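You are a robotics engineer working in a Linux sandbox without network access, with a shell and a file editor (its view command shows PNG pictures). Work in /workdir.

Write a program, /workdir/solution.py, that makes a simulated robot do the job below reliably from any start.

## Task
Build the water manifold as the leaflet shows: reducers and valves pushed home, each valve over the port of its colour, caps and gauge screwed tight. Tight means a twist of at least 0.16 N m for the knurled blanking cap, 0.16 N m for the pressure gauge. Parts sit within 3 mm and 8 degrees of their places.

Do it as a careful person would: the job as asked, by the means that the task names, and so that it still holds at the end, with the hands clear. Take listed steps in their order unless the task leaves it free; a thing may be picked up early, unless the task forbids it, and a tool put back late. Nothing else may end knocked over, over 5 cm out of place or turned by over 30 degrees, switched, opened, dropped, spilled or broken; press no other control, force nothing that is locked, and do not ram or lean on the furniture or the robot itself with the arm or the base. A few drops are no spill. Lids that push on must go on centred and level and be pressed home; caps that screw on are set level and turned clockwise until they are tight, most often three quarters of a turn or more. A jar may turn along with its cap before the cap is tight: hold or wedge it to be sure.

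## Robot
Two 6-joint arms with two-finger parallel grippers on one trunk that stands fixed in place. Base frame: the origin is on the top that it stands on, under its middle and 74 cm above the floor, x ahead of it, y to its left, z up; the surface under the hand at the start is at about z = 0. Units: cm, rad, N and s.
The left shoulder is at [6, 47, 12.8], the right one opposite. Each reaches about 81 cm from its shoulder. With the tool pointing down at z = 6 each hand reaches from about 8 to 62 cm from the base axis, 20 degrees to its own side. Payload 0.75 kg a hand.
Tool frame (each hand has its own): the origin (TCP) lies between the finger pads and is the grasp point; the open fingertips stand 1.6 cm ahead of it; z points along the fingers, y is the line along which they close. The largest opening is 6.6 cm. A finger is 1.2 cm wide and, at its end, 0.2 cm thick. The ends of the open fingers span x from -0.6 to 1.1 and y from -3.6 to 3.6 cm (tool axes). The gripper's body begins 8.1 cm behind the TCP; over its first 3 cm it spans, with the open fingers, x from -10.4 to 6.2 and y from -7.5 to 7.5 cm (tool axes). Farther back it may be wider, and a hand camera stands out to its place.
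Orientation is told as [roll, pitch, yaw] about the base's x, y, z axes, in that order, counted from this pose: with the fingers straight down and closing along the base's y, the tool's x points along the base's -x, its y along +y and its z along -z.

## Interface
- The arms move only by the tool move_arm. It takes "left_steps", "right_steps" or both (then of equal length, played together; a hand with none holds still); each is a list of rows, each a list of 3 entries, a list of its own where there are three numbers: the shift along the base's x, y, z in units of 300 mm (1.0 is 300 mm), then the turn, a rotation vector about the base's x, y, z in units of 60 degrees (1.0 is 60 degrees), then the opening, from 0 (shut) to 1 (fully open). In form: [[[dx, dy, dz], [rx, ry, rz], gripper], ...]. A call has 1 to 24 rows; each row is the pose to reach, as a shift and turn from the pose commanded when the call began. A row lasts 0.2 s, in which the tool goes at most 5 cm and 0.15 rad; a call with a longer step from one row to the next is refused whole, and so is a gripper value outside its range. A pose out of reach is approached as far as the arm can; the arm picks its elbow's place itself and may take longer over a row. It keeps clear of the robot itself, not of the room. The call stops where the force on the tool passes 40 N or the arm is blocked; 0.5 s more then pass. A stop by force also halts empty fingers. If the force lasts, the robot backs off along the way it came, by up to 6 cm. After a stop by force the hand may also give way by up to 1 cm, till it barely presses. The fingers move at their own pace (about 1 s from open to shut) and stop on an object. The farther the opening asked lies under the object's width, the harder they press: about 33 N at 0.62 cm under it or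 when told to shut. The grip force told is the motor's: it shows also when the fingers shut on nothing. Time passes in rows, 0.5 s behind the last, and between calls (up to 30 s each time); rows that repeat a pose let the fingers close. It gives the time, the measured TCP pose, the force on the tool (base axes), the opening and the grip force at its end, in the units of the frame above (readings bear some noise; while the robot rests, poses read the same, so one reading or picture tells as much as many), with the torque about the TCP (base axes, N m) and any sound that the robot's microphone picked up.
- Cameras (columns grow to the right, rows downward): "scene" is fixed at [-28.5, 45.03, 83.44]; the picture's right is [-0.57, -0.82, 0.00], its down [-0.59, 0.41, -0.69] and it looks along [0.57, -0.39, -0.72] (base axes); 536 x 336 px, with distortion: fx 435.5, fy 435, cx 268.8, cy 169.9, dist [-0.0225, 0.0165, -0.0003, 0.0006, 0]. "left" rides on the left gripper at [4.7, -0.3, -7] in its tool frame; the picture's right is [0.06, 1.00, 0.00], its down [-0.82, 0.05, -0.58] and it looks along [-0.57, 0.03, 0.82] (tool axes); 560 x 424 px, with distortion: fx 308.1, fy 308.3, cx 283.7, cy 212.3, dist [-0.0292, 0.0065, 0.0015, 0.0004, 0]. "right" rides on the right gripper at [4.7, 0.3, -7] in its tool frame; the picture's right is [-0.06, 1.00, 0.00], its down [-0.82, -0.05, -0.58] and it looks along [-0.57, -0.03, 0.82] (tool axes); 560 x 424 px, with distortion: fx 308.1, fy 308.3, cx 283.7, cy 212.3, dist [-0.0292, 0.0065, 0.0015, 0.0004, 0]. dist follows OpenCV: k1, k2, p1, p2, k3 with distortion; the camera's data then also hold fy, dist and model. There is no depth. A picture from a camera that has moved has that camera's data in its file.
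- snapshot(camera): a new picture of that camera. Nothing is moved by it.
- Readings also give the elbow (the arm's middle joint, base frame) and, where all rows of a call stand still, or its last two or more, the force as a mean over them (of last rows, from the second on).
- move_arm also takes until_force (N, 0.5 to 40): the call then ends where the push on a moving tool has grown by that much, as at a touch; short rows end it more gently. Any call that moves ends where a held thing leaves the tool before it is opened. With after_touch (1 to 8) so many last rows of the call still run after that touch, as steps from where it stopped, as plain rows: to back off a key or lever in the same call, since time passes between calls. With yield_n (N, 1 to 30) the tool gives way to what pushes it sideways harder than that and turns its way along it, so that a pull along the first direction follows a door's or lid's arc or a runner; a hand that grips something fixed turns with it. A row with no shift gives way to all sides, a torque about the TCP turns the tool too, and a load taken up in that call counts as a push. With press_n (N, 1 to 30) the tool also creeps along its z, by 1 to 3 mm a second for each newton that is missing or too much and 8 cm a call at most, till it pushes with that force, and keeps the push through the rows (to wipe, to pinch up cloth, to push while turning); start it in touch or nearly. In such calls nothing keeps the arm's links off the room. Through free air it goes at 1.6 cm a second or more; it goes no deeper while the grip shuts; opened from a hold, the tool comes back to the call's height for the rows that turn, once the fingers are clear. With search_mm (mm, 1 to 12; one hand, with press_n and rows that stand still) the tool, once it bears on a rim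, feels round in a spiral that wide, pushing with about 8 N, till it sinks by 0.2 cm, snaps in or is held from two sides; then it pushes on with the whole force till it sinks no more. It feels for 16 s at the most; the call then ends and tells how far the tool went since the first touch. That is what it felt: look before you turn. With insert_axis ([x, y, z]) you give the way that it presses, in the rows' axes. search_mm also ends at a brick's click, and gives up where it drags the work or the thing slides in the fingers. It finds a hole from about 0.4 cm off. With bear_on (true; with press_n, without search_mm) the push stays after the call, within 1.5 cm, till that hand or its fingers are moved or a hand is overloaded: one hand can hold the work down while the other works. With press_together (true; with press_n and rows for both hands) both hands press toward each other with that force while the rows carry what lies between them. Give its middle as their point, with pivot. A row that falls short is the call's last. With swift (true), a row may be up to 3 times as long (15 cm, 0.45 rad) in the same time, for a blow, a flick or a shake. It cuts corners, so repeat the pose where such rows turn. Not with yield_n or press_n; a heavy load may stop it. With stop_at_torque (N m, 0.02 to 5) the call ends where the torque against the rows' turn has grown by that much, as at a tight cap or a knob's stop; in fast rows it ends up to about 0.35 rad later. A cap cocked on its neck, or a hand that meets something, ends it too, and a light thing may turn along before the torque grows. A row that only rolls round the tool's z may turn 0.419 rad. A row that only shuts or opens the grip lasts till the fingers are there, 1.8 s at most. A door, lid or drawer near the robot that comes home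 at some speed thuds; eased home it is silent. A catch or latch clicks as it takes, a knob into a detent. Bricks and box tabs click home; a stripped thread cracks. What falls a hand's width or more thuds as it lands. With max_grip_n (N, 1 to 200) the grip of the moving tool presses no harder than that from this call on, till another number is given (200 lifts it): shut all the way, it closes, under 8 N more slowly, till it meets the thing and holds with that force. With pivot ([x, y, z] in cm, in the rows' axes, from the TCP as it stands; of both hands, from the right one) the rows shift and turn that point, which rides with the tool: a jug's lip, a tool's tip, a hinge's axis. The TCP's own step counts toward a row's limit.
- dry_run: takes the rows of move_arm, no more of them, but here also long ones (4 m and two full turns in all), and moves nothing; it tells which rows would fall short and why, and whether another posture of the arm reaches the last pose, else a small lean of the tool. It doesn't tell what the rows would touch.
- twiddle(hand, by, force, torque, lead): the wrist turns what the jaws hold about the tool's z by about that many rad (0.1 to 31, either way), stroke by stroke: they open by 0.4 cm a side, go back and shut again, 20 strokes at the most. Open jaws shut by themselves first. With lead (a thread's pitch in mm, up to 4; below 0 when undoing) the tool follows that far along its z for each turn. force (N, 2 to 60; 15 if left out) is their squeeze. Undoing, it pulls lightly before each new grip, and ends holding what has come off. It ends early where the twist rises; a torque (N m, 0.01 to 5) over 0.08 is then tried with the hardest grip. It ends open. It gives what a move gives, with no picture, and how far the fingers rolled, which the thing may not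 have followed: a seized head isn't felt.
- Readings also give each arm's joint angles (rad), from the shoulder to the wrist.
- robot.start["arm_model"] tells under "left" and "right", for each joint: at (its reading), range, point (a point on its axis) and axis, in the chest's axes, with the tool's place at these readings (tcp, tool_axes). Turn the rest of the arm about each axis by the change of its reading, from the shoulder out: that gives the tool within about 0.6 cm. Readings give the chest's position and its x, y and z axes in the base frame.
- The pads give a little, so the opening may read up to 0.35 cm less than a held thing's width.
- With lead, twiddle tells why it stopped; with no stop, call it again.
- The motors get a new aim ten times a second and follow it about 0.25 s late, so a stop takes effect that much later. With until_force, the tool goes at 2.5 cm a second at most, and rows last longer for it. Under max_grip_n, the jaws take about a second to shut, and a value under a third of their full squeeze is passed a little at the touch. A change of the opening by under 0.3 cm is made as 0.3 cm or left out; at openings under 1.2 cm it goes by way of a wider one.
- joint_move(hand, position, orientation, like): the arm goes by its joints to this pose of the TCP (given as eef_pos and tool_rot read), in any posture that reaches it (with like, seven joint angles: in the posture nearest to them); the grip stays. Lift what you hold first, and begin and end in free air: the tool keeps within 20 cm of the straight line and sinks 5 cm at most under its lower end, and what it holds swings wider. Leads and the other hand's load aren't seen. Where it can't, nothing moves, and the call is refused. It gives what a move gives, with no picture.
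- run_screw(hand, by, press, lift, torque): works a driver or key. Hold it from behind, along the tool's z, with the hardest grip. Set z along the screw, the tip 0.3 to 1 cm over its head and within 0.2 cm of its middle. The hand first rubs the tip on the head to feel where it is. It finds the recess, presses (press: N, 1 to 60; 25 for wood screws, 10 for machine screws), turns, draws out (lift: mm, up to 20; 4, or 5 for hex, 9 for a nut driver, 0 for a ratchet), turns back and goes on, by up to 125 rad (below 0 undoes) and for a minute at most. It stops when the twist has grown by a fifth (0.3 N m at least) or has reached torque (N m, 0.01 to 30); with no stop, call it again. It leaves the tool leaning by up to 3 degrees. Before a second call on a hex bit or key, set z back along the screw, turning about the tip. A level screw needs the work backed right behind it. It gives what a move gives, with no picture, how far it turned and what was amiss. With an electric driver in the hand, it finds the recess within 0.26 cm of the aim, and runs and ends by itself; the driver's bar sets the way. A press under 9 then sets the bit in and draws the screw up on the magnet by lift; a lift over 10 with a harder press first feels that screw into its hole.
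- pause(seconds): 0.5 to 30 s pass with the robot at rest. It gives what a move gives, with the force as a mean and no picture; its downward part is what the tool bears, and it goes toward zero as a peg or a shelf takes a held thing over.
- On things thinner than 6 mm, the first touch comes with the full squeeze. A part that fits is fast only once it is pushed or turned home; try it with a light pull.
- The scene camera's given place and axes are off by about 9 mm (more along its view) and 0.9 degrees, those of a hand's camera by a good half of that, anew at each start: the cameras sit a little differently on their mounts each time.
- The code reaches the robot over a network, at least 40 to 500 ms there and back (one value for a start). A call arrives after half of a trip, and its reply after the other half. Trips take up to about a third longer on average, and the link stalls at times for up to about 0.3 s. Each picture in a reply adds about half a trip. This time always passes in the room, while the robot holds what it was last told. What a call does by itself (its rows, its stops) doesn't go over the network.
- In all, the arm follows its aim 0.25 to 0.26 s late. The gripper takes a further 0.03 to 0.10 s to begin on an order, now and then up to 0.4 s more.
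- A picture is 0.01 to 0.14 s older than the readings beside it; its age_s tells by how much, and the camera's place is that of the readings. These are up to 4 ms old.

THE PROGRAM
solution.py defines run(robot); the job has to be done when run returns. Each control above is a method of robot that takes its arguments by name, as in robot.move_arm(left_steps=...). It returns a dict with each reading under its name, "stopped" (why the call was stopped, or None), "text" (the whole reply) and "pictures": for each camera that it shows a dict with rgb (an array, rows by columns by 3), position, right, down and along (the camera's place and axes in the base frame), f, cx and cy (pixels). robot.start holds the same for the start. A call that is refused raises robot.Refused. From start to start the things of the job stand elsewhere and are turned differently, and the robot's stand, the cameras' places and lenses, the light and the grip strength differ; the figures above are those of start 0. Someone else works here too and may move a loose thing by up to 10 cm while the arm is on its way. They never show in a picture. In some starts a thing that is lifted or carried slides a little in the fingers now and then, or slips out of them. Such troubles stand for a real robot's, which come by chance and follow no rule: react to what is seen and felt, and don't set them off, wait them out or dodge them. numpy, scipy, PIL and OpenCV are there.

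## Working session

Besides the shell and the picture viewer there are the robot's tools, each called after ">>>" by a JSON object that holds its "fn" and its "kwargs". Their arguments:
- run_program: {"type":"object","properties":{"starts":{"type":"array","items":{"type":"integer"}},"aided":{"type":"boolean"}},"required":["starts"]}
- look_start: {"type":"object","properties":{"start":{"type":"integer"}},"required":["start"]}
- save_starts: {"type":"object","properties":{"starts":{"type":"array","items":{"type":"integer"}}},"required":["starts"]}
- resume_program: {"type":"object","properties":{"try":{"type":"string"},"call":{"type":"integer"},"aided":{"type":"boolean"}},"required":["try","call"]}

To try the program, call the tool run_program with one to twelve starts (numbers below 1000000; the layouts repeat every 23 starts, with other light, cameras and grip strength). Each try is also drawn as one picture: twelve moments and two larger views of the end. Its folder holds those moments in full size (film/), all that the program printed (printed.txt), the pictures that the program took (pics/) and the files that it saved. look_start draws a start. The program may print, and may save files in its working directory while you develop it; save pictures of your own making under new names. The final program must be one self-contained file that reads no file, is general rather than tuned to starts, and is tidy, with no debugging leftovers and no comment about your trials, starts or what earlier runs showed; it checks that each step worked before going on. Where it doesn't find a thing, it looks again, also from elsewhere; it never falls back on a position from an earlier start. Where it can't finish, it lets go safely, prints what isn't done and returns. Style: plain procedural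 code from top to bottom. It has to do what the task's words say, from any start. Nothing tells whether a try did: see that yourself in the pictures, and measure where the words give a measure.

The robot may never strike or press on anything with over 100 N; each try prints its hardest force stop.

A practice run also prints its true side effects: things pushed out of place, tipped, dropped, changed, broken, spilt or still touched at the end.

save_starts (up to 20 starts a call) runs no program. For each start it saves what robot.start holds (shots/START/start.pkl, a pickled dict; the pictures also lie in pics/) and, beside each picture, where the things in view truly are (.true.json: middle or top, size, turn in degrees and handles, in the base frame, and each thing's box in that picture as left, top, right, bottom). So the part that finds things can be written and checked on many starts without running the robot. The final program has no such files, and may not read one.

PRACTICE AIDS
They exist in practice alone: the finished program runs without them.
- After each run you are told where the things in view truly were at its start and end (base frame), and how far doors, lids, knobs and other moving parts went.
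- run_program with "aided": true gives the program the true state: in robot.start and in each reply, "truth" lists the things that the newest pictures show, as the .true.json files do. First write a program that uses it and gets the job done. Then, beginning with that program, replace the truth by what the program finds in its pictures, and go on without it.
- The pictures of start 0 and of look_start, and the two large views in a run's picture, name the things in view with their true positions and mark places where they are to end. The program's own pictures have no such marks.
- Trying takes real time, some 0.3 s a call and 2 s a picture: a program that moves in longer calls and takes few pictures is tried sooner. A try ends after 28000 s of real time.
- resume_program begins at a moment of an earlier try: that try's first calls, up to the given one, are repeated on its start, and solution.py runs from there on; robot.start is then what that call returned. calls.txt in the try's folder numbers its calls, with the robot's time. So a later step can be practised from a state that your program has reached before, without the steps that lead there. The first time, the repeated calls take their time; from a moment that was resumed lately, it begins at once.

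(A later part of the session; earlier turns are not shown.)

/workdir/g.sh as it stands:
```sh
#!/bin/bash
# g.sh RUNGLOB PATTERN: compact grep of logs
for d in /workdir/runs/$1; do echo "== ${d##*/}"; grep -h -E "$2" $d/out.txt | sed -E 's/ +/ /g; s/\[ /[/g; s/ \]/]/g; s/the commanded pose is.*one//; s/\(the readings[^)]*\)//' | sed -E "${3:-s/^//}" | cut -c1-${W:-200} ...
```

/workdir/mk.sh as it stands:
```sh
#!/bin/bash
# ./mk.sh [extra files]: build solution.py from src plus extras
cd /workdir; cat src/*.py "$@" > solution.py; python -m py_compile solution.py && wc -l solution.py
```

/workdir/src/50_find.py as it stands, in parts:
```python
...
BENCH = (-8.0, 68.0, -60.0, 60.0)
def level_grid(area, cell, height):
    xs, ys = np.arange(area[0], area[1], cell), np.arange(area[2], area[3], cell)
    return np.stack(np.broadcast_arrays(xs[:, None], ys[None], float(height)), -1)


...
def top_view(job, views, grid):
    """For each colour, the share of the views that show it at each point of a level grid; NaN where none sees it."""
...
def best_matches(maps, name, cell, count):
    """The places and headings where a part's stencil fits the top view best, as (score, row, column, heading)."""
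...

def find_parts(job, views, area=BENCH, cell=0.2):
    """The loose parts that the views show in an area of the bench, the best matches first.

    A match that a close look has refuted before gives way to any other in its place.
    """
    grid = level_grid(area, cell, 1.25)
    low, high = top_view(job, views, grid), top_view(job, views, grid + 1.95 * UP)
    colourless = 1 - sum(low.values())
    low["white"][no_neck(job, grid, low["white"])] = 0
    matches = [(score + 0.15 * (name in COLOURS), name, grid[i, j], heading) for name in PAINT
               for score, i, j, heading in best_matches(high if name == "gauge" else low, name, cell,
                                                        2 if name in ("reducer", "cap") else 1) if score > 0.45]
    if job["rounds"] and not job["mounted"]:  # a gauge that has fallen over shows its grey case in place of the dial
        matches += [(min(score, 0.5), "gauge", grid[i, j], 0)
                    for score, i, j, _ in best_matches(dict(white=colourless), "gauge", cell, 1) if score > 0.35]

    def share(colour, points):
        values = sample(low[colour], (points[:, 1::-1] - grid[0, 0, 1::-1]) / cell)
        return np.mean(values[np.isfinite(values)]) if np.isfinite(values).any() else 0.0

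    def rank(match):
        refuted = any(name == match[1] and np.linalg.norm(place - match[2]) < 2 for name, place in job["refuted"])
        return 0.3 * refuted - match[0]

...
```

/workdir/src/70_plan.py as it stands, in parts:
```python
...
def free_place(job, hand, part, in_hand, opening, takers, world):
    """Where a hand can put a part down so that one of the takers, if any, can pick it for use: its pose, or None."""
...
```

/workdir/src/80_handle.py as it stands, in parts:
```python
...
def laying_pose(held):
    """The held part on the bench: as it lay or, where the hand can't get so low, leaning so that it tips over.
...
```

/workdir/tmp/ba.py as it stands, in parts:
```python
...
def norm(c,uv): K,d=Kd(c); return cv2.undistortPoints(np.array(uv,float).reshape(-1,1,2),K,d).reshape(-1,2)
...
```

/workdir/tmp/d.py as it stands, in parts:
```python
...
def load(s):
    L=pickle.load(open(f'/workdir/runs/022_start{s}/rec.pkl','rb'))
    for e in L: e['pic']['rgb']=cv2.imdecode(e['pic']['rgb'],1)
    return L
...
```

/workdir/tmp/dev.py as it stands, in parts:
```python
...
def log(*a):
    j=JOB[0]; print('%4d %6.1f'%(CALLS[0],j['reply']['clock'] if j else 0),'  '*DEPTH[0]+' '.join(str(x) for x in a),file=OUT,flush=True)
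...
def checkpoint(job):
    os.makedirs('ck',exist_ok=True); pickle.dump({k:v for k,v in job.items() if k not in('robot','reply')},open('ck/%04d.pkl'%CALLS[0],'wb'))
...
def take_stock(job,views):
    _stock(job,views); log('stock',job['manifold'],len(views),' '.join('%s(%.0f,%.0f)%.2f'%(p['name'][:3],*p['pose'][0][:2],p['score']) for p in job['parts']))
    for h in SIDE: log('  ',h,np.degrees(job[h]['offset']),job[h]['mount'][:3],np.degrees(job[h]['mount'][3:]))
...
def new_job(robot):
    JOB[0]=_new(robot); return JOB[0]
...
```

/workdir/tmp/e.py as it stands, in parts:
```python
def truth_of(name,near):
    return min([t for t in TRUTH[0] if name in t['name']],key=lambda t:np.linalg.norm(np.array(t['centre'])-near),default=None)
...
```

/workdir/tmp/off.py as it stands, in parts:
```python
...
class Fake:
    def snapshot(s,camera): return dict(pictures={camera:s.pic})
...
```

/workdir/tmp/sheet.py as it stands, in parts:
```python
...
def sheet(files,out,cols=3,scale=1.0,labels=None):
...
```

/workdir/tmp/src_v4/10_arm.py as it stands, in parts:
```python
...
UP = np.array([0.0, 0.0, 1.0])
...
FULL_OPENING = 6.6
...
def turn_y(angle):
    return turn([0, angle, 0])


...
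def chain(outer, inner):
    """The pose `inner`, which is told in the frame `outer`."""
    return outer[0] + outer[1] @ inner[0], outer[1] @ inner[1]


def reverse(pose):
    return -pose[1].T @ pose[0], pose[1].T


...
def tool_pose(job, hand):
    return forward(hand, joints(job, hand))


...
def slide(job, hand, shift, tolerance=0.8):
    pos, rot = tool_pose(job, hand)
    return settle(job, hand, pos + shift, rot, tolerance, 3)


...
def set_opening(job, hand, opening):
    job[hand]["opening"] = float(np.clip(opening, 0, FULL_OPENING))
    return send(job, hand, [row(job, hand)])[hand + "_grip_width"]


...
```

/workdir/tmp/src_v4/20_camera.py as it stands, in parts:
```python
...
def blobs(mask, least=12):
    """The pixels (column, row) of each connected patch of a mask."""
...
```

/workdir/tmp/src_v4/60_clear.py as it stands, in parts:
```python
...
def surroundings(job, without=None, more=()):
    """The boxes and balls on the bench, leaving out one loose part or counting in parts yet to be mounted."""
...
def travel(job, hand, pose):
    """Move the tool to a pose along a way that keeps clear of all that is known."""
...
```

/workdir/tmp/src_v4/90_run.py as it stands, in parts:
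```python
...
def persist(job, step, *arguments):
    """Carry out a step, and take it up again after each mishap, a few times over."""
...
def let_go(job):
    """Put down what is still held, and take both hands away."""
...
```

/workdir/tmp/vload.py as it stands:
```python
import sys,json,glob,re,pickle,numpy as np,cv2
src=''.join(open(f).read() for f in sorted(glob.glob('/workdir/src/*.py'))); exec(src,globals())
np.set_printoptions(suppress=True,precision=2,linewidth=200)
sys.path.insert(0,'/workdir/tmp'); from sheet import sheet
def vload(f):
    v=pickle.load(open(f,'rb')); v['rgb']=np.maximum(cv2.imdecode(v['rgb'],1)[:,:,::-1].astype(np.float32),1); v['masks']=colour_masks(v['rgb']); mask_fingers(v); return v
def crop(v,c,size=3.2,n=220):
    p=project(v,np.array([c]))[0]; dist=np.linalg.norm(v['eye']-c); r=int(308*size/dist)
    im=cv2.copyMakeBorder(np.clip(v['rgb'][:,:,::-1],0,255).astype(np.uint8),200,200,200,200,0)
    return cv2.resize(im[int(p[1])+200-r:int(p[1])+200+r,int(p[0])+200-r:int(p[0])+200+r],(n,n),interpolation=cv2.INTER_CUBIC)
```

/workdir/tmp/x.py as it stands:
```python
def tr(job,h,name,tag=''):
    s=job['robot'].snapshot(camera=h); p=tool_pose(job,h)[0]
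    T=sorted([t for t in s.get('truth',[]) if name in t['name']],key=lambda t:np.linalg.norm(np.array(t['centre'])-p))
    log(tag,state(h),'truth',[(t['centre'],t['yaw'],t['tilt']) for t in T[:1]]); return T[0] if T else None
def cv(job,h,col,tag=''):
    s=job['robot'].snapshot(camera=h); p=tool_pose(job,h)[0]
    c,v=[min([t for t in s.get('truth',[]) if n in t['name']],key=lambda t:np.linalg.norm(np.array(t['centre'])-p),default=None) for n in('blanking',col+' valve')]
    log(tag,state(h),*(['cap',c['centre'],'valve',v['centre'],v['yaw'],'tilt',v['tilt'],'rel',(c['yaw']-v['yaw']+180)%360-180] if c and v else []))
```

```bash
cd /workdir; cat > tmp/u7.py <<'E'
exec(open('tmp/vload.py').read())
ims=[]
for d in sorted(glob.glob(sys.argv[1])):
    job=pickle.load(open(sorted(glob.glob(d+'/ck/*.pkl'))[-1],'rb')); fs=sorted(glob.glob(d+'/views/*.pkl')); V=[vload(f) for f in fs]
    V=[v for v in V if v['tool'][0][2]>18 and v['width']>6][-14:]
    grid=level_grid(BENCH,.2,1.25); low=top_view(job,V,grid)
    im=np.dstack([low['white'],1-low['wood']-low['gold']-low['copper']-low['red']-low['blue']-low['green'],low['gold']])
    ims.append((255*np.clip(np.nan_to_num(im),0,1)).astype(np.uint8)[::-1,::-1])
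sheet(ims,'tmp/a.png',2,1)
E
python3 tmp/u7.py 'runs/058*'
```

```text
(no output)
```

View /workdir/tmp/a.png

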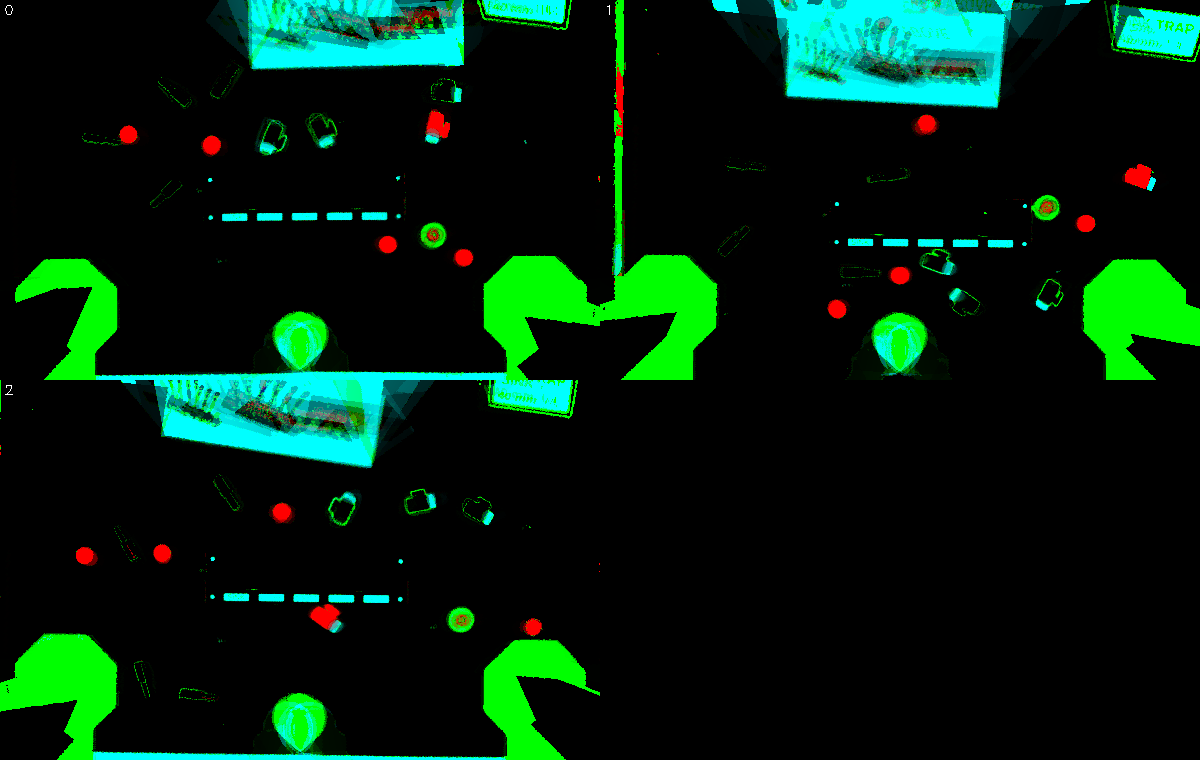

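```bash
cd /workdir; python3 - <<'E'
def sub(p,a,b):
    s=open(p).read(); assert s.count(a)==1,(p,a,s.count(a)); open(p,'w').write(s.replace(a,b))
p='src/50_find.py'
sub(p,'''    colourless = 1 - sum(low.values())
''','''    fallen = grey_cases(grid, low) if job["rounds"] and not job["mounted"] else []
''')
sub(p,'''    if job["rounds"] and not job["mounted"]:  # a gauge that has fallen over shows its grey case in place of the dial
        matches += [(min(score, 0.5), "gauge", grid[i, j], 0)
                    for score, i, j, _ in best_matches(dict(white=colourless), "gauge", cell, 1) if score > 0.35]
''','''    matches += [(0.55, "gauge", place, 0.0) for place in fallen]
''')
sub(p,'''def find_parts(''','''def grey_cases(grid, maps):
    """The middles of colourless patches of the gauge's size in a top view: that is all that shows of one that fell."""
    grey = cv2.morphologyEx((sum(maps.values()) < 0.5).astype(np.uint8), cv2.MORPH_OPEN, np.ones((3, 3)))
    patches = [grid[pixels[:, 1], pixels[:, 0]] for pixels in blobs(grey, 140)]
    return [(points.min(0) + points.max(0)) / 2 for points in patches if 3.8 < np.ptp(points, axis=0).max() < 7]


def find_parts(''')
E
cat > tmp/u7.py <<'E'
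exec(open('tmp/vload.py').read())
for d in sorted(glob.glob(sys.argv[1])):
    job=pickle.load(open(sorted(glob.glob(d+'/ck/*.pkl'))[-1],'rb')); fs=sorted(glob.glob(d+'/views/*.pkl')); V=[vload(f) for f in fs]
    V=[v for v in V if v['tool'][0][2]>18 and v['width']>6][-14:]
    grid=level_grid(BENCH,.2,1.25); low=top_view(job,V,grid); print(d,grey_cases(grid,low))
    take_stock(job,V); print(' '.join('%s(%.1f,%.1f)%.2f'%(p['name'][:3],*p['pose'][0][:2],p['score']) for p in job['parts']))
E
python3 tmp/u7.py 'runs/05[78]*'
cat > tmp/e9.py <<'E'
# let the gauge (and then a cap) fall from a height; the program has to recover by itself
DROPS=dict(gauge=[1],cap=[1])
_fetch=fetch
def fetch(job,name,station):
    h=_fetch(job,name,station)
    if DROPS.get(name) and DROPS[name].pop():
        rng=np.random.default_rng(int(abs(job['manifold'][0])*1e4)+len(name)); held=job[h]['holds']
        pose=free_place(job,h,dict(held,pose=laying_pose(held)),held['pose'],held['opening'],[],surroundings(job))
        tool=chain(pose,reverse(held['pose'])); up,tilt=(rng.uniform(1,5),rng.uniform(-.4,.4)) if name=='gauge' else (rng.uniform(5,12),rng.uniform(.6,.9))
        try: travel(job,h,(tool[0]+up*UP,tool[1]@turn_y(tilt)))
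        except RuntimeError: travel(job,h,(tool[0]+up*UP,tool[1]@turn_y(-tilt)))
        set_opening(job,h,FULL_OPENING); job[h]['holds']=None; slide(job,h,8*UP)
        job['robot'].snapshot(camera=h); t=truth_of('gauge' if name=='gauge' else 'blanking',pose[0]); log('STATE dropped',name,up,tilt,t and (t['centre'],t['tilt']))
        if t: WHERE[:]=[np.array(t['centre'])]
        checkpoint(job); raise RuntimeError('forced')
    return h
WHERE=[]
_cg=choose_grasp
def choose_grasp(job,parts,hands,to_move):
    if WHERE and parts and parts[0]['name']=='cap':
        p=min(parts,key=lambda p:np.linalg.norm(p['pose'][0]-WHERE[0])); log('STATE nearest',p['pose'][0],WHERE[0]); parts=[p]
    return _cg(job,parts,hands,to_move)
_pd=put_down
def put_down(job,h,takers):
    name=job[h]['holds']['name']; _pd(job,h,takers); c=tool_pose(job,h); c=c[0]+9*c[1][:,2]
    t=truth_of('gauge' if name=='gauge' else 'blanking',c); log('STATE put',name,t and (t['centre'],t['tilt'])); WHERE[:]=[c]
def grab(job,name,station):
    h=fetch(job,name,station); job['robot'].snapshot(camera=h); t=truth_of('gauge' if name=='gauge' else 'blanking',tool_pose(job,h)[0]); log('FETCHED',name,h,t and (t['centre'],t['tilt'])); put_down(job,h,[])
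def job_run(robot):
    job=new_job(robot); persist(job,first_survey); checkpoint(job)
    for name,st in (('gauge','stud'),('cap','green')):
        WHERE[:]=[]
        try: persist(job,grab,name,st)
        except RuntimeError as e: log('FAILED',e)
    let_go(job)
_run=job_run
E
./mk.sh tmp/dev.py tmp/x.py tmp/e.py tmp/e9.py
```

```text
runs/057_start66 []
gre(19.2,-9.2)0.94 red(49.2,-33.2)0.83 yel(18.6,-28.0)0.83 red(22.8,36.4)0.82 red(34.8,8.4)0.80 gau(38.0,-17.4)0.80 red(49.4,32.6)0.78 red(10.6,31.0)0.78 blu(44.4,-9.4)0.77 cap(28.0,28.0)0.74 cap(14.0,18.2)0.74 cap(36.0,-30.2)0.74 cap(10.0,4.6)0.62
runs/058_start67 [array([ 20.8 , -26.8 ,   1.25])]
red(49.2,-29.4)0.90 blu(40.4,5.6)0.87 gre(41.6,-4.4)0.84 yel(42.4,-27.0)0.82 red(29.2,26.8)0.79 red(40.4,39.6)0.77 cap(16.4,-33.0)0.75 cap(19.0,-17.6)0.75 red(49.8,25.0)0.74 red(52.0,14.8)0.73 cap(41.0,34.2)0.72 cap(39.0,17.6)0.64 gau(20.8,-26.8)0.55
runs/058_start68 [array([ 26.4 , -29.1 ,   1.25])]
gre(8.8,-29.6)0.99 yel(32.0,-48.4)0.93 red(7.8,-13.0)0.86 blu(15.0,-7.8)0.83 red(35.0,30.8)0.79 red(19.8,33.0)0.79 red(13.4,7.8)0.77 cap(23.2,-37.4)0.75 red(32.8,2.4)0.73 cap(6.0,12.4)0.68 cap(12.8,0.0)0.64 cap(43.4,-5.4)0.63 gau(26.4,-29.1)0.55
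runs/058_start70 [array([ 19.9 , -32.4 ,   1.25])]
red(41.4,-35.8)0.93 gre(43.2,-24.2)0.92 red(35.4,34.6)0.81 cap(18.4,-46.8)0.81 blu(42.2,-9.0)0.81 red(7.8,31.0)0.77 yel(19.8,-5.4)0.76 red(4.6,20.2)0.75 cap(33.2,27.6)0.74 cap(32.8,43.2)0.74 red(45.4,14.4)0.74 cap(41.6,3.6)0.62 gau(19.9,-32.4)0.55
2113 solution.py
```

>>> {"fn": "run_program", "kwargs": {"starts": [71,72,73,74], "aided": true}}

```text
start 71: the program ran to its end; ended at 960 s after 480 calls; force stops 0; side effects: none; picture: runs/059_start71/film.png
truly, at the start (base frame, cm): copper reducer middle [10.6, 14.4, 1.1], turned -109.0 degrees; blue valve middle [37.5, 1.8, 1.2], turned -166.0 degrees; knurled blanking cap middle [27.0, 38.8, 0.8], turned -135.0 degrees; copper reducer middle [20.5, 30.1, 1.1], turned 107.0 degrees; green valve middle [36.3, -27.9, 1.2], turned -149.0 degrees; knurled blanking cap middle [38.3, 19.5, 0.8], turned -105.0 degrees; copper reducer middle [38.7, 27.4, 1.1], turned 124.0 degrees; yellow valve middle [15.3, 3.0, 1.2], turned -126.0 degrees; knurled blanking cap middle [30.7, -42.1, 0.8], turned 65.0 degrees; copper reducer middle [45.8, 36.1, 1.1], turned -169.0 degrees; red valve middle [46.4, -15.9, 1.2], turned -77.0 degrees; knurled blanking cap middle [25.4, -30.0, 0.8], turned 51.0 degrees; pressure gauge middle [8.1, -11.4, 1.6], turned 74.0 degrees; sink trap carton middle [68.0, -46.0, 5.0], turned -97.0 degrees
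truly, at the end (base frame, cm): copper reducer middle [10.6, 14.4, 1.1], turned -109.0 degrees; knurled blanking cap middle [28.2, 33.8, 0.8], turned -135.0 degrees; copper reducer middle [20.5, 30.1, 1.1], turned 107.0 degrees; green valve middle [36.3, -27.9, 1.2], turned -149.0 degrees; knurled blanking cap middle [38.3, 19.5, 0.8], turned -105.0 degrees; copper reducer middle [38.7, 27.4, 1.1], turned 124.0 degrees; yellow valve middle [15.3, 3.0, 1.2], turned -126.0 degrees; knurled blanking cap middle [30.7, -42.1, 0.8], turned 65.0 degrees; copper reducer middle [45.8, 36.1, 1.1], turned -169.0 degrees; red valve middle [46.4, -15.9, 1.2], turned -77.0 degrees; knurled blanking cap middle [25.4, -30.0, 0.8], turned 51.0 degrees; pressure gauge middle [13.9, -28.0, 1.6], turned 91.0 degrees
mishap: forced
mishap: the gauge couldn't be picked up
mishap: forced

start 72: the program ran to its end; ended at 1227 s after 493 calls; force stops 0; side effects: none; picture: runs/059_start72/film.png
truly, at the start (base frame, cm): copper reducer middle [16.2, -7.2, 1.1], turned -150.0 degrees; blue valve middle [48.4, -2.3, 1.2], turned 117.0 degrees; knurled blanking cap middle [44.1, 4.8, 0.8], turned -142.0 degrees; copper reducer middle [31.3, 23.0, 1.1], turned -25.0 degrees; green valve middle [20.7, 3.0, 1.3], turned -11.0 degrees; knurled blanking cap middle [32.5, 32.5, 0.8], turned 168.0 degrees; copper reducer middle [39.3, -4.6, 1.1], turned 134.0 degrees; yellow valve middle [48.3, -39.6, 1.2], turned 51.0 degrees; knurled blanking cap middle [21.4, -31.6, 0.8], turned -22.0 degrees; copper reducer middle [34.6, 13.4, 1.1], turned 99.0 degrees; red valve middle [6.1, -27.3, 1.2], turned 98.0 degrees; knurled blanking cap middle [30.6, -34.0, 0.8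], turned 140.0 degrees; pressure gauge middle [58.4, -28.7, 1.6], turned -62.0 degrees; leaflet middle [65.7, 0.0, 13.3], turned -93.0 degrees
truly, at the end (base frame, cm): copper reducer middle [16.2, -7.2, 1.1], turned -150.0 degrees; blue valve middle [48.4, -2.3, 1.2], turned 117.0 degrees; knurled blanking cap middle [44.1, 4.8, 0.8], turned -142.0 degrees; copper reducer middle [31.3, 23.0, 1.1], turned -25.0 degrees; green valve middle [20.7, 3.0, 1.3], turned -11.0 degrees; knurled blanking cap middle [13.2, 27.8, 0.8], turned -119.0 degrees; copper reducer middle [39.3, -4.6, 1.1], turned 134.0 degrees; yellow valve middle [48.3, -39.6, 1.2], turned 51.0 degrees; knurled blanking cap middle [21.4, -31.6, 0.8], turned -22.0 degrees; copper reducer middle [34.6, 13.4, 1.1], turned 99.0 degrees; red valve middle [6.1, -27.3, 1.2], turned 98.0 degrees; knurled blanking cap middle [30.6, -34.0, 0.8], turned 140.0 degrees; pressure gauge middle [13.0, -20.2, 1.6], turned -72.0 degrees
mishap: forced
mishap: the gauge couldn't be picked up
mishap: forced
mishap: the cap can't be gripped where it lies

start 73: the program ran to its end; ended at 892 s after 418 calls; force stops 0; side effects: none; picture: runs/059_start73/film.png
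truly, at the start (base frame, cm): copper reducer middle [44.9, 37.9, 1.1], turned -170.0 degrees; blue valve middle [36.1, 8.7, 1.2], turned -17.0 degrees; knurled blanking cap middle [28.6, 39.7, 0.8], turned -178.0 degrees; copper reducer middle [19.6, 30.6, 1.1], turned 74.0 degrees; knurled blanking cap middle [42.2, 22.5, 0.8], turned 159.0 degrees; copper reducer middle [48.0, 49.7, 1.1], turned 89.0 degrees; yellow valve middle [36.7, -22.1, 1.2], turned 17.0 degrees; knurled blanking cap middle [30.9, -34.9, 0.8], turned -97.0 degrees; copper reducer middle [9.9, 27.6, 1.1], turned 177.0 degrees; red valve middle [16.1, 4.8, 1.2], turned -10.0 degrees; knurled blanking cap middle [40.3, -12.5, 0.8], turned 137.0 degrees; pressure gauge middle [20.0, -12.0, 1.6], turned -11.0 degrees; sink trap carton middle [68.0, -36.0, 5.0], turned -97.0 degrees
truly, at the end (base frame, cm): copper reducer middle [44.9, 37.9, 1.1], turned -170.0 degrees; blue valve middle [36.1, 8.7, 1.2], turned -17.0 degrees; knurled blanking cap middle [28.6, 39.7, 0.8], turned -178.0 degrees; copper reducer middle [19.6, 30.6, 1.1], turned 74.0 degrees; green valve middle [44.3, 4.3, 1.2], turned -119.0 degrees; knurled blanking cap middle [14.3, 18.3, 0.8], turned -8.0 degrees; copper reducer middle [48.0, 49.7, 1.1], turned 89.0 degrees; yellow valve middle [36.7, -22.1, 1.2], turned 17.0 degrees; knurled blanking cap middle [30.9, -34.9, 0.8], turned -97.0 degrees; copper reducer middle [9.9, 27.6, 1.1], turned 177.0 degrees; red valve middle [16.1, 4.8, 1.2], turned -10.0 degrees; knurled blanking cap middle [40.3, -12.5, 0.8], turned 137.0 degrees; pressure gauge middle [13.8, -27.9, 1.6], turned 40.0 degrees
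mishap: forced
mishap: the gauge couldn't be picked up
mishap: forced

start 74: the program ran to its end; ended at 790 s after 339 calls; force stops 0; side effects: none; picture: runs/059_start74/film.png
truly, at the start (base frame, cm): copper reducer middle [34.1, 43.2, 1.1], turned -24.0 degrees; blue valve middle [46.7, -9.4, 1.2], turned -71.0 degrees; knurled blanking cap middle [35.0, 35.3, 0.8], turned -81.0 degrees; copper reducer middle [5.3, 20.8, 1.1], turned 38.0 degrees; green valve middle [17.5, -28.5, 1.2], turned -24.0 degrees; knurled blanking cap middle [38.7, 26.2, 0.8], turned 135.0 degrees; copper reducer middle [55.9, 37.9, 1.1], turned 120.0 degrees; yellow valve middle [33.0, -20.0, 1.2], turned -104.0 degrees; knurled blanking cap middle [40.2, -30.0, 0.8], turned 74.0 degrees; copper reducer middle [47.4, 3.8, 1.1], turned -145.0 degrees; red valve middle [12.7, 1.3, 1.2], turned -96.0 degrees; knurled blanking cap middle [38.1, 11.8, 0.8], turned 1.0 degrees; pressure gauge middle [11.0, -12.8, 1.6], turned 151.0 degrees; sink trap carton middle [68.0, -36.0, 5.0], turned -97.0 degrees
truly, at the end (base frame, cm): copper reducer middle [34.1, 43.2, 1.1], turned -24.0 degrees; blue valve middle [46.7, -9.4, 1.2], turned -71.0 degrees; knurled blanking cap middle [13.7, 16.4, 0.8], turned 20.0 degrees; copper reducer middle [5.3, 20.8, 1.1], turned 38.0 degrees; green valve middle [17.5, -28.5, 1.2], turned -24.0 degrees; knurled blanking cap middle [38.7, 26.2, 0.8], turned 135.0 degrees; copper reducer middle [55.9, 37.9, 1.1], turned 120.0 degrees; yellow valve middle [33.0, -20.0, 1.2], turned -104.0 degrees; knurled blanking cap middle [40.2, -30.0, 0.8], turned 74.0 degrees; copper reducer middle [47.4, 3.8, 1.1], turned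 -145.0 degrees; red valve middle [12.7, 1.3, 1.2], turned -96.0 degrees; knurled blanking cap middle [38.1, 11.8, 0.8], turned 1.0 degrees; pressure gauge middle [27.7, -33.7, 1.6], turned 35.0 degrees
mishap: forced
mishap: forced
```

```bash
cd /workdir; ./g.sh '059*' 'STATE|!!|Trace|FETCHED|FAILED|> pick|grip |choose_grasp' | grep -v nearest | cut -c1-150
```

```text
== 059_start71
 68 134.6 choose_grasp (gauge[7.8 -11.4 1.6]) (right) False -> (right,gauge[7.8 -11.4 1.6],False,{}) [0] 
 68 134.6 > pick right gauge[7.8 -11.4 1.6] False {}
 77 160.3 choose_grasp (gauge[8. -11.5 1.7]) (right) False -> (right,gauge[8. -11.5 1.7],False,{}) [0] 
 77 160.3 > pick right gauge[8. -11.5 1.7] False {}
 115 221.1 choose_grasp (gauge[-1.4 -13.2 1.6]) (right) False -> (right,gauge[-1.4 -13.2 1.6],False,{}) [0] 
 115 221.1 > pick right gauge[-1.4 -13.2 1.6] False {}
 123 235.2 grip right 5.000 -> True [1] tcp [-1.25 -13.45 2.99] z [0.01 0.] q5 1.01 F [-1 3 9] tw 0.03 w 4.83 
 130 245.8 STATE dropped gauge 4.827170647211595 0.04611830187207583 ([14.6, -35.4, 1.6], 180)
 166 303.6 choose_grasp (gauge[14.6 -35.6 1.6]) (right) False -> None [0] 
 166 303.6 choose_grasp (gauge[14.6 -35.6 1.6]) {} True -> (right,gauge[14.6 -35.6 1.6],True,{}) [0] 
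 166 303.6 > pick right gauge[14.6 -35.6 1.6] True {}
 178 360.2 grip right 5.000 -> True [1] tcp [15.28 -34.41 1.91] z [-0.33 -0.58] q5 -0.03 F [-4 -7 3] tw -0.00 w 4.85 
 189 378.4 STATE put gauge ([14.3, -27.7, 2.5], 90)
 189 378.4 choose_grasp (gauge[14.5 -27.8 2.5]) (right) False -> None [0] 
 189 378.4 choose_grasp (gauge[14.5 -27.8 2.5]) {} True -> (right,gauge[14.5 -27.8 2.5],True,{}) [0] 
 189 378.4 > pick right gauge[14.5 -27.8 2.5] True {}
 229 483.9 choose_grasp (gauge[-4.2 42.1 1.6]) (right) False -> None [0] 
 229 483.9 choose_grasp (gauge[-4.2 42.1 1.6]) {} True -> (left,gauge[-4.2 42.1 1.6],True,{}) [0] 
 229 483.9 > pick left gauge[-4.2 42.1 1.6] True {}
 269 569.5 choose_grasp (gauge[14.5 -27.8 1.6]) (right) False -> (right,gauge[14.5 -27.8 1.6],False,{}) [0] 
 269 569.5 > pick right gauge[14.5 -27.8 1.6] False {}
 272 574.3 choose_grasp (gauge[14.4 -27.8 2.4]) (right) False -> None [0] 
 272 574.3 choose_grasp (gauge[14.4 -27.8 2.4]) {} True -> (right,gauge[14.4 -27.8 2.4],True,{}) [0] 
 272 574.3 > pick right gauge[14.4 -27.8 2.4] True {}
 280 617.7 grip right 5.000 -> True [1] tcp [15.37 -27.84 3.16] z [-0.24 0.01] q5 0.81 F [-2 -2 7] tw 0.09 w 4.85 
 291 635.4 STATE put gauge ([14.6, -27.8, 1.9], 43)
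 326 693.6 !! fetch RuntimeError("the gauge couldn't be picked up")
 360 748.3 choose_grasp (gauge[15.6 -27.8 1.6]) (right) False -> (right,gauge[15.6 -27.8 1.6],False,{}) [0] 
 360 748.3 > pick right gauge[15.6 -27.8 1.6] False {}
 363 753.0 choose_grasp (gauge[14.5 -27.8 1.8]) (right) False -> None [0] 
 363 753.0 choose_grasp (gauge[14.5 -27.8 1.8]) {} True -> (right,gauge[14.5 -27.8 1.8],True,{}) [0] 
 363 753.0 > pick right gauge[14.5 -27.8 1.8] True {}
 373 801.6 grip right 5.000 -> True [1] tcp [15.12 -27.82 3.17] z [-0.47 -0.03] q5 -2.61 F [0 -2 6] tw 0.08 w 4.88 
 385 823.4 STATE put gauge ([14.0, -28.1, 1.6], 0)
 385 823.4 choose_grasp (gauge[14. -28.1 1.7]) (right) False -> (right,gauge[14. -28.1 1.7],False,{}) [0] 
 385 823.4 > pick right gauge[14. -28.1 1.7] False {}
 395 836.0 grip right 5.000 -> True [1] tcp [14.06 -28.06 3.02] z [-0.01 -0.01] q5 0.91 F [-3 -8 0] tw -0.04 w 4.83 
 399 839.5 FETCHED gauge right ([14.0, -28.1, 9.6], 0)
 406 850.2 STATE put gauge ([13.8, -28.2, 10.0], 1)
 406 850.2 choose_grasp (cap[25.6 -29.9 0.8],cap[26.6 38.8 0.8],cap[30.8 -42. 0.8],cap[38.2 19.6 0.8]) (left) False -> (left,cap[26.6 38.8 0.8],False,
 406 850.2 > pick left cap[26.6 38.8 0.8] False {}
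 415 862.8 grip left 3.200 -> True [1] tcp [26.74 39.04 2.32] z [-0. -0.] q5 0.63 F [1 -1 5] tw 0.05 w 3.12 
 422 872.8 STATE dropped cap 5.791635544791191 0.6449659141748083 ([25.3, 33.1, 0.8], 0)
 458 929.2 choose_grasp (cap[25. 33.2 0.8]) (left) False -> (left,cap[25. 33.2 0.8],False,{}) [0] 
 458 929.2 > pick left cap[25. 33.2 0.8] False {}
 469 944.1 grip left 3.200 -> True [1] tcp [25.14 33.14 2.36] z [-0.01 0.] q5 0.61 F [-2 2 -1] tw -0.08 w 3.12 
 473 947.6 FETCHED cap left ([25.2, 33.0, 8.9], 0)
 479 957.6 STATE put cap ([28.1, 34.0, 9.7], 0)
== 059_start72
 68 162.9 choose_grasp (gauge[59.2 -28.4 1.6]) (right) False -> (right,gauge[59.2 -28.4 1.6],False,{}) [0] 
 68 162.9 > pick right gauge[59.2 -28.4 1.6] False {}
 77 191.3 grip right 5.000 -> True [1] tcp [59.25 -28.38 2.75] z [-0. -0.] q5 1.91 F [-19 -7 0] tw 0.03 w 4.84 
 84 206.0 STATE dropped gauge 2.5028231508622674 0.1123149393738666 ([12.5, -12.7, 1.6], 180)
 120 277.0 choose_grasp (gauge[13.2 -12.5 1.6]) (right) False -> (right,gauge[13.2 -12.5 1.6],False,{}) [0] 
 120 277.0 > pick right gauge[13.2 -12.5 1.6] False {}
 123 283.6 choose_grasp (gauge[13.2 -12.6 1.6]) (right) False -> None [0] 
 123 283.6 choose_grasp (gauge[13.2 -12.6 1.6]) {} True -> (right,gauge[13.2 -12.6 1.6],True,{}) [0] 
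 123 283.6 > pick right gauge[13.2 -12.6 1.6] True {}
 167 426.7 choose_grasp (gauge[13.2 -12.6 1.6]) (right) False -> (right,gauge[13.2 -12.6 1.6],False,{}) [0] 
 167 426.7 > pick right gauge[13.2 -12.6 1.6] False {}
 170 434.4 choose_grasp (gauge[13.3 -12.6 1.6]) (right) False -> None [0] 
 170 434.4 choose_grasp (gauge[13.3 -12.6 1.6]) {} True -> (right,gauge[13.3 -12.6 1.6],True,{}) [0] 
 170 434.4 > pick right gauge[13.3 -12.6 1.6] True {}
 179 486.5 grip right 5.000 -> True [1] tcp [13.55 -13.03 2.1] z [-0.47 0.47] q5 -2.23 F [2 0 2] tw 0.12 w 4.84 
 190 507.7 STATE put gauge ([12.8, -20.6, 2.5], 90)
 190 507.7 choose_grasp (gauge[13.7 -20.5 2.5]) (right) False -> None [0] 
 190 507.7 choose_grasp (gauge[13.7 -20.5 2.5]) {} True -> (right,gauge[13.7 -20.5 2.5],True,{}) [0] 
 190 507.7 > pick right gauge[13.7 -20.5 2.5] True {}
 229 618.0 choose_grasp (gauge[13.7 -20.8 1.6]) (right) False -> (right,gauge[13.7 -20.8 1.6],False,{}) [0] 
 229 618.0 > pick right gauge[13.7 -20.8 1.6] False {}
 232 623.8 choose_grasp (gauge[13.7 -20.4 2.5]) (right) False -> None [0] 
 232 623.8 choose_grasp (gauge[13.7 -20.4 2.5]) {} True -> (right,gauge[13.7 -20.4 2.5],True,{}) [0] 
 232 623.8 > pick right gauge[13.7 -20.4 2.5] True {}
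 240 671.8 grip right 5.000 -> True [1] tcp [14.4 -20.96 3.16] z [-0.21 0.12] q5 1.36 F [-1 -2 3] tw 0.03 w 4.84 
 243 675.9 !! fetch RuntimeError("the gauge couldn't be picked up")
 252 693.1 STATE put gauge ([14.2, -20.7, 1.9], 44)
 287 763.2 choose_grasp (gauge[16. -20.8 1.6]) (right) False -> (right,gauge[16. -20.8 1.6],False,{}) [0] 
 287 763.2 > pick right gauge[16. -20.8 1.6] False {}
 290 768.9 choose_grasp (gauge[15.4 -20.6 1.9]) (right) False -> None [0] 
 290 768.9 choose_grasp (gauge[15.4 -20.6 1.9]) {} True -> (right,gauge[15.4 -20.6 1.9],True,{}) [0] 
 290 768.9 > pick right gauge[15.4 -20.6 1.9] True {}
 306 846.8 grip right 5.000 -> True [1] tcp [15.48 -20.74 3.14] z [-0.43 0.2] q5 -2.19 F [4 2 6] tw 0.01 w 4.96 
 318 870.3 STATE put gauge ([13.0, -20.0, 1.6], 0)
 318 870.3 choose_grasp (gauge[13.9 -19.8 1.7]) (right) False -> (right,gauge[13.9 -19.8 1.7],False,{}) [0] 
 318 870.3 > pick right gauge[13.9 -19.8 1.7] False {}
 326 883.9 grip right 5.000 -> True [1] tcp [13.84 -19.9 2.87] z [0. -0.] q5 1.03 F [1 6 5] tw -0.08 w 4.88 
 330 888.0 FETCHED gauge right ([13.1, -19.7, 9.8], 0)
 337 901.6 STATE put gauge ([13.0, -20.3, 10.1], 1)
 337 901.6 choose_grasp (cap[21.8 -31. 0.8],cap[31.4 -33.8 0.8],cap[33.2 32.8 0.8],cap[45. 5.2 0.8]) (left) False -> (left,cap[33.2 32.8 0.8],False,{}
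 337 901.6 > pick left cap[33.2 32.8 0.8] False {}
 350 922.2 grip left 3.200 -> True [1] tcp [33.18 32.74 2.08] z [0.01 -0.] q5 0.48 F [-4 2 4] tw 0.01 w 3.12 
 357 934.8 STATE dropped cap 10.506230407253675 0.7873744162607483 ([15.3, 27.6, 0.8], 180)
 393 1005.2 choose_grasp (cap[16. 27.8 0.8]) (left) False -> (left,cap[16. 27.8 0.8],False,{}) [0] 
 393 1005.2 > pick left cap[16. 27.8 0.8] False {}
 396 1011.0 choose_grasp (cap[15.9 27.7 0.8]) (left) False -> None [0] 
 396 1011.0 choose_grasp (cap[15.9 27.7 0.8]) {} True -> (left,cap[15.9 27.7 0.8],True,{}) [0] 
 396 1011.0 > pick left cap[15.9 27.7 0.8] True {}
 404 1040.2 grip left 3.200 -> True [1] tcp [15.55 27.5 2.18] z [0.58 0.34] q5 2.61 F [0 3 7] tw 0.07 w 3.12 
 415 1061.4 STATE put cap ([13.6, 28.0, 1.6], 90)
 415 1061.4 choose_grasp (cap[14. 28. 0.8]) (left) False -> None [0] 
 415 1061.4 choose_grasp (cap[14. 28. 0.8]) {} True -> (left,cap[14. 28. 0.8],True,{}) [0] 
 415 1061.4 > pick left cap[14. 28. 0.8] True {}
 426 1102.7 grip left 3.200 -> True [1] tcp [14.38 28.36 2.18] z [0.2 0.14] q5 2.16 F [0 -2 1] tw -0.02 w 3.12 
 437 1122.4 STATE put cap ([14.5, 28.6, 0.8], 0)
 437 1122.4 choose_grasp (cap[14. 28. 1.7]) (left) False -> None [0] 
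 437 1122.4 choose_grasp (cap[14. 28. 1.7]) {} True -> None [0] 
 437 1122.4 !! fetch RuntimeError("the cap can't be gripped where it lies")
 473 1193.2 choose_grasp (cap[15.2 28.8 0.8]) (left) False -> (left,cap[15.2 28.8 0.8],False,{}) [0] 
 473 1193.2 > pick left cap[15.2 28.8 0.8] False {}
 481 1207.2 grip left 3.200 -> True [1] tcp [15.08 28.66 2.31] z [-0.01 -0.01] q5 0.58 F [-2 3 7] tw -0.05 w 3.12 
 485 1211.3 FETCHED cap left ([14.5, 28.3, 8.8], 1)
 492 1224.8 STATE put cap ([13.7, 28.1, 9.7], 2)
== 059_start73
 69 144.1 choose_grasp (gauge[20. -12.2 1.6]) (left,right) False -> (right,gauge[20. -12.2 1.6],False,{}) [0] 
 69 144.1 > pick right gauge[20. -12.2 1.6] False {}
 79 170.7 grip right 5.000 -> True [1] tcp [20.14 -12.12 3.03] z [0. -0.] q5 0.40 F [-3 -6 1] tw -0.02 w 4.79 
 86 181.0 STATE dropped gauge 4.025034669625043 -0.2761462740054251 ([19.7, -21.5, 1.6], 180)
 122 240.5 choose_grasp (gauge[19.8 -21.7 1.6]) (left,right) False -> (right,gauge[19.8 -21.7 1.6],False,{}) [0] 
 122 240.5 > pick right gauge[19.8 -21.7 1.6] False {}
 125 245.9 choose_grasp (gauge[19.7 -21.7 1.6]) (left,right) False -> None [0] 
 125 245.9 choose_grasp (gauge[19.7 -21.7 1.6]) {} True -> (left,gauge[19.7 -21.7 1.6],True,{}) [0] 
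 125 245.9 > pick left gauge[19.7 -21.7 1.6] True {}
 164 336.8 choose_grasp (gauge[19.8 -21.6 1.6]) (left,right) False -> (right,gauge[19.8 -21.6 1.6],False,{}) [0] 
 164 336.8 > pick right gauge[19.8 -21.6 1.6] False {}
 167 344.0 choose_grasp (gauge[19.8 -21.7 1.6]) (left,right) False -> None [0] 
 167 344.0 choose_grasp (gauge[19.8 -21.7 1.6]) {} True -> (right,gauge[19.8 -21.7 1.6],True,{}) [0] 
 167 344.0 > pick right gauge[19.8 -21.7 1.6] True {}
 176 396.4 grip right 5.000 -> True [1] tcp [20.05 -22.15 2.06] z [-0.47 0.47] q5 -2.42 F [-1 -2 4] tw 0.03 w 4.87 
 188 417.4 STATE put gauge ([13.9, -27.8, 2.5], 90)
 188 417.4 choose_grasp (gauge[13.9 -28. 2.5]) (left,right) False -> None [0] 
 188 417.4 choose_grasp (gauge[13.9 -28. 2.5]) {} True -> (right,gauge[13.9 -28. 2.5],True,{}) [0] 
 188 417.4 > pick right gauge[13.9 -28. 2.5] True {}
 199 468.0 grip right 5.000 -> True [1] tcp [13.57 -27.84 3.27] z [0.25 0.01] q5 1.66 F [0 2 -1] tw -0.08 w 4.79 
 210 484.9 STATE put gauge ([13.2, -28.0, 1.9], 43)
 210 484.9 choose_grasp (gauge[13.3 -28.1 1.9]) (left,right) False -> None [0] 
 210 484.9 choose_grasp (gauge[13.3 -28.1 1.9]) {} True -> (right,gauge[13.3 -28.1 1.9],True,{}) [0] 
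 210 484.9 > pick right gauge[13.3 -28.1 1.9] True {}
 218 529.6 grip right 5.000 -> True [1] tcp [12.77 -28.05 3.25] z [0.47 -0.03] q5 2.21 F [-1 3 7] tw -0.06 w 4.87 
 229 546.1 STATE put gauge ([13.7, -27.9, 1.6], 0)
 229 546.1 !! fetch RuntimeError("the gauge couldn't be picked up")
 264 604.1 choose_grasp (gauge[13.8 -28. 1.6]) (left,right) False -> (right,gauge[13.8 -28. 1.6],False,{}) [0] 
 264 604.1 > pick right gauge[13.8 -28. 1.6] False {}
 274 619.1 grip right 5.000 -> True [1] tcp [13.77 -28.06 2.89] z [-0. 0.] q5 0.40 F [-1 -2 2] tw -0.01 w 4.87 
 278 622.8 FETCHED gauge right ([13.5, -28.0, 9.6], 0)
 285 633.8 STATE put gauge ([13.8, -28.1, 10.2], 1)
 285 633.8 choose_grasp (cap[42. 22.6 0.8],cap[40.2 -12.6 0.8],cap[31. -34.8 0.8]) (left) False -> (left,cap[42. 22.6 0.8],False,{}) [0] 
 285 633.8 > pick left cap[42. 22.6 0.8] False {}
 294 647.5 grip left 3.200 -> True [1] tcp [42.02 22.45 2.28] z [0. -0.01] q5 0.60 F [3 -3 7] tw 0.10 w 3.11 
 301 658.7 STATE dropped cap 9.344240913117094 0.8741742278415974 ([16.4, 18.2, 0.8], 180)
 336 716.7 choose_grasp (cap[16.2 18. 0.8]) (left) False -> (left,cap[16.2 18. 0.8],False,{}) [0] 
 336 716.7 > pick left cap[16.2 18. 0.8] False {}
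 339 722.8 choose_grasp (cap[16.1 17.9 0.8]) (left) False -> None [0] 
 339 722.8 choose_grasp (cap[16.1 17.9 0.8]) {} True -> (right,cap[16.1 17.9 0.8],True,{}) [0] 
 339 722.8 > pick right cap[16.1 17.9 0.8] True {}
 348 754.6 grip right 3.200 -> True [1] tcp [15.93 16.96 2.] z [0.18 0.65] q5 0.34 F [-2 -11 4] tw -0.10 w 3.08 
 359 774.6 STATE put cap ([24.0, -33.6, 1.6], 90)
 359 774.6 choose_grasp (cap[24. -33.7 1.7]) (left) False -> None [0] 
 359 774.6 choose_grasp (cap[24. -33.7 1.7]) {} True -> (right,cap[24. -33.7 1.7],True,{}) [0] 
 359 774.6 > pick right cap[24. -33.7 1.7] True {}
 367 800.4 grip right 3.200 -> True [1] tcp [24.16 -33.91 2.25] z [0.24 0.] q5 0.99 F [0 3 5] tw 0.12 w 3.11 
 378 818.9 STATE put cap ([25.4, -25.1, 0.8], 0)
 378 818.9 choose_grasp (cap[25.6 -25.1 0.7]) (left) False -> None [0] 
 378 818.9 choose_grasp (cap[25.6 -25.1 0.7]) {} True -> (right,cap[25.6 -25.1 0.7],True,{}) [0] 
 378 818.9 > pick right cap[25.6 -25.1 0.7] True {}
 387 833.0 grip right 3.200 -> True [1] tcp [25.41 -25.15 2.14] z [-0. -0.] q5 -0.47 F [-2 -1 7] tw 0.05 w 3.11 
 397 849.5 STATE put cap ([11.9, -5.2, 9.6], 6)
 397 849.5 choose_grasp (cap[12. -6. 0.7]) (left) False -> (left,cap[12. -6. 0.7],False,{}) [0] 
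 397 849.5 > pick left cap[12. -6. 0.7] False {}
 406 872.3 grip left 3.200 -> True [1] tcp [11.87 -6.37 2.27] z [-0. 0.] q5 0.41 F [0 2 5] tw -0.01 w 3.11 
 410 875.9 FETCHED cap left ([11.9, -6.3, 9.0], 0)
 417 888.8 STATE put cap ([14.1, 18.5, 10.3], 2)
== 059_start74
 68 146.8 choose_grasp (gauge[11.2 -13. 1.6]) (left,right) False -> (right,gauge[11.2 -13. 1.6],False,{}) [0] 
 68 146.8 > pick right gauge[11.2 -13. 1.6] False {}
 76 171.6 grip right 5.000 -> True [1] tcp [11.31 -13.03 2.96] z [0. -0.01] q5 0.37 F [0 -2 5] tw -0.05 w 4.86 
 83 182.9 STATE dropped gauge 4.0576054797828105 -0.11228279682001452 ([33.9, -28.6, 1.6], 180)
 118 243.7 choose_grasp (gauge[34.1 -28.9 1.6]) (left,right) False -> (right,gauge[34.1 -28.9 1.6],False,{}) [0] 
 118 243.7 > pick right gauge[34.1 -28.9 1.6] False {}
 121 249.1 choose_grasp (gauge[34.1 -28.9 1.6]) (left,right) False -> None [0] 
 121 249.1 choose_grasp (gauge[34.1 -28.9 1.6]) {} True -> (right,gauge[34.1 -28.9 1.6],True,{}) [0] 
 121 249.1 > pick right gauge[34.1 -28.9 1.6] True {}
 129 300.6 grip right 5.000 -> True [1] tcp [33.37 -27.98 2.05] z [0.47 -0.47] q5 2.35 F [0 1 4] tw -0.11 w 4.81 
 139 319.9 STATE put gauge ([27.9, -33.3, 2.5], 90)
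 139 319.9 choose_grasp (gauge[28.2 -33.6 2.5]) (left,right) False -> None [0] 
 139 319.9 choose_grasp (gauge[28.2 -33.6 2.5]) {} True -> (right,gauge[28.2 -33.6 2.5],True,{}) [0] 
 139 319.9 > pick right gauge[28.2 -33.6 2.5] True {}
 147 370.9 grip right 5.000 -> True [1] tcp [27.71 -33.65 3.19] z [0.24 0.] q5 0.86 F [0 1 5] tw 0.07 w 4.83 
 157 389.6 STATE put gauge ([28.0, -34.3, 1.9], 43)
 157 389.6 choose_grasp (gauge[27.5 -35.1 2.5]) (left,right) False -> None [0] 
 157 389.6 choose_grasp (gauge[27.5 -35.1 2.5]) {} True -> (right,gauge[27.5 -35.1 2.5],True,{}) [0] 
 157 389.6 > pick right gauge[27.5 -35.1 2.5] True {}
 171 464.5 grip right 5.000 -> True [1] tcp [28.64 -35.09 2.96] z [-0.29 0.38] q5 -2.38 F [5 0 2] tw 0.04 w 4.90 
 182 484.3 STATE put gauge ([27.6, -33.8, 1.6], 0)
 182 484.3 choose_grasp (gauge[27.9 -34.1 1.6]) (left,right) False -> (right,gauge[27.9 -34.1 1.6],False,{}) [0] 
 182 484.3 > pick right gauge[27.9 -34.1 1.6] False {}
 195 501.4 grip right 5.000 -> True [1] tcp [28.11 -34.12 3.] z [-0. -0.] q5 0.26 F [-6 -3 0] tw -0.07 w 4.86 
 199 505.1 FETCHED gauge right ([27.6, -34.0, 9.5], 0)
 206 516.8 STATE put gauge ([27.4, -33.7, 10.1], 1)
 206 516.8 choose_grasp (cap[39.3 -30.7 0.8],cap[35.6 35.2 0.8],cap[39.4 26. 0.8],cap[38.6 11.4 0.8]) (left) False -> (left,cap[35.6 35.2 0.8],False,{
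 206 516.8 > pick left cap[35.6 35.2 0.8] False {}
 215 530.7 grip left 3.200 -> True [1] tcp [35.61 35.04 2.3] z [0. 0.01] q5 0.65 F [4 -2 7] tw -0.05 w 3.12 
 222 542.1 STATE dropped cap 10.233838953372413 0.7788486630964266 ([15.5, 15.1, 0.8], 180)
 258 604.9 choose_grasp (cap[16. 15.2 0.8]) (left) False -> (left,cap[16. 15.2 0.8],False,{}) [0] 
 258 604.9 > pick left cap[16. 15.2 0.8] False {}
 261 611.1 choose_grasp (cap[15.9 14.9 0.8]) (left) False -> None [0] 
 261 611.1 choose_grasp (cap[15.9 14.9 0.8]) {} True -> (right,cap[15.9 14.9 0.8],True,{}) [0] 
 261 611.1 > pick right cap[15.9 14.9 0.8] True {}
 271 645.1 choose_grasp (cap[16. 15.2 0.8]) (left) False -> None [0] 
 271 645.1 choose_grasp (cap[16. 15.2 0.8]) {} True -> (left,cap[16. 15.2 0.8],True,{}) [0] 
 271 645.1 > pick left cap[16. 15.2 0.8] True {}
 275 655.2 choose_grasp (cap[14.2 7.2 0.8]) (left) False -> (left,cap[14.2 7.2 0.8],False,{}) [0] 
 275 655.2 > pick left cap[14.2 7.2 0.8] False {}
 278 659.9 choose_grasp (cap[15.6 6.8 0.8]) (left) False -> None [0] 
 278 659.9 choose_grasp (cap[15.6 6.8 0.8]) {} True -> (left,cap[15.6 6.8 0.8],True,{}) [0] 
 278 659.9 > pick left cap[15.6 6.8 0.8] True {}
 287 688.9 grip left 3.200 -> True [1] tcp [15.12 6.82 2.18] z [0.58 -0.34] q5 2.07 F [0 8 5] tw -0.00 w 3.12 
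 299 710.9 STATE put cap ([13.7, 16.8, 1.6], 90)
 299 710.9 choose_grasp (cap[14.1 16.6 1.6]) (left) False -> None [0] 
 299 710.9 choose_grasp (cap[14.1 16.6 1.6]) {} True -> (left,cap[14.1 16.6 1.6],True,{}) [0] 
 299 710.9 > pick left cap[14.1 16.6 1.6] True {}
 308 738.2 grip left 3.200 -> True [1] tcp [13.86 16.8 2.28] z [-0.21 0.13] q5 -2.58 F [0 -1 7] tw -0.06 w 3.12 
 319 756.3 STATE put cap ([12.7, 14.6, 0.8], 0)
 319 756.3 choose_grasp (cap[13.1 14.5 0.8]) (left) False -> (left,cap[13.1 14.5 0.8],False,{}) [0] 
 319 756.3 > pick left cap[13.1 14.5 0.8] False {}
 327 769.4 grip left 3.200 -> True [1] tcp [13.07 14.56 2.19] z [-0.01 0.] q5 -0.75 F [-1 1 3] tw -0.08 w 3.12 
 331 773.2 FETCHED cap left ([12.8, 14.4, 8.7], 0)
 338 785.0 STATE put cap ([13.4, 16.0, 9.7], 0)
```

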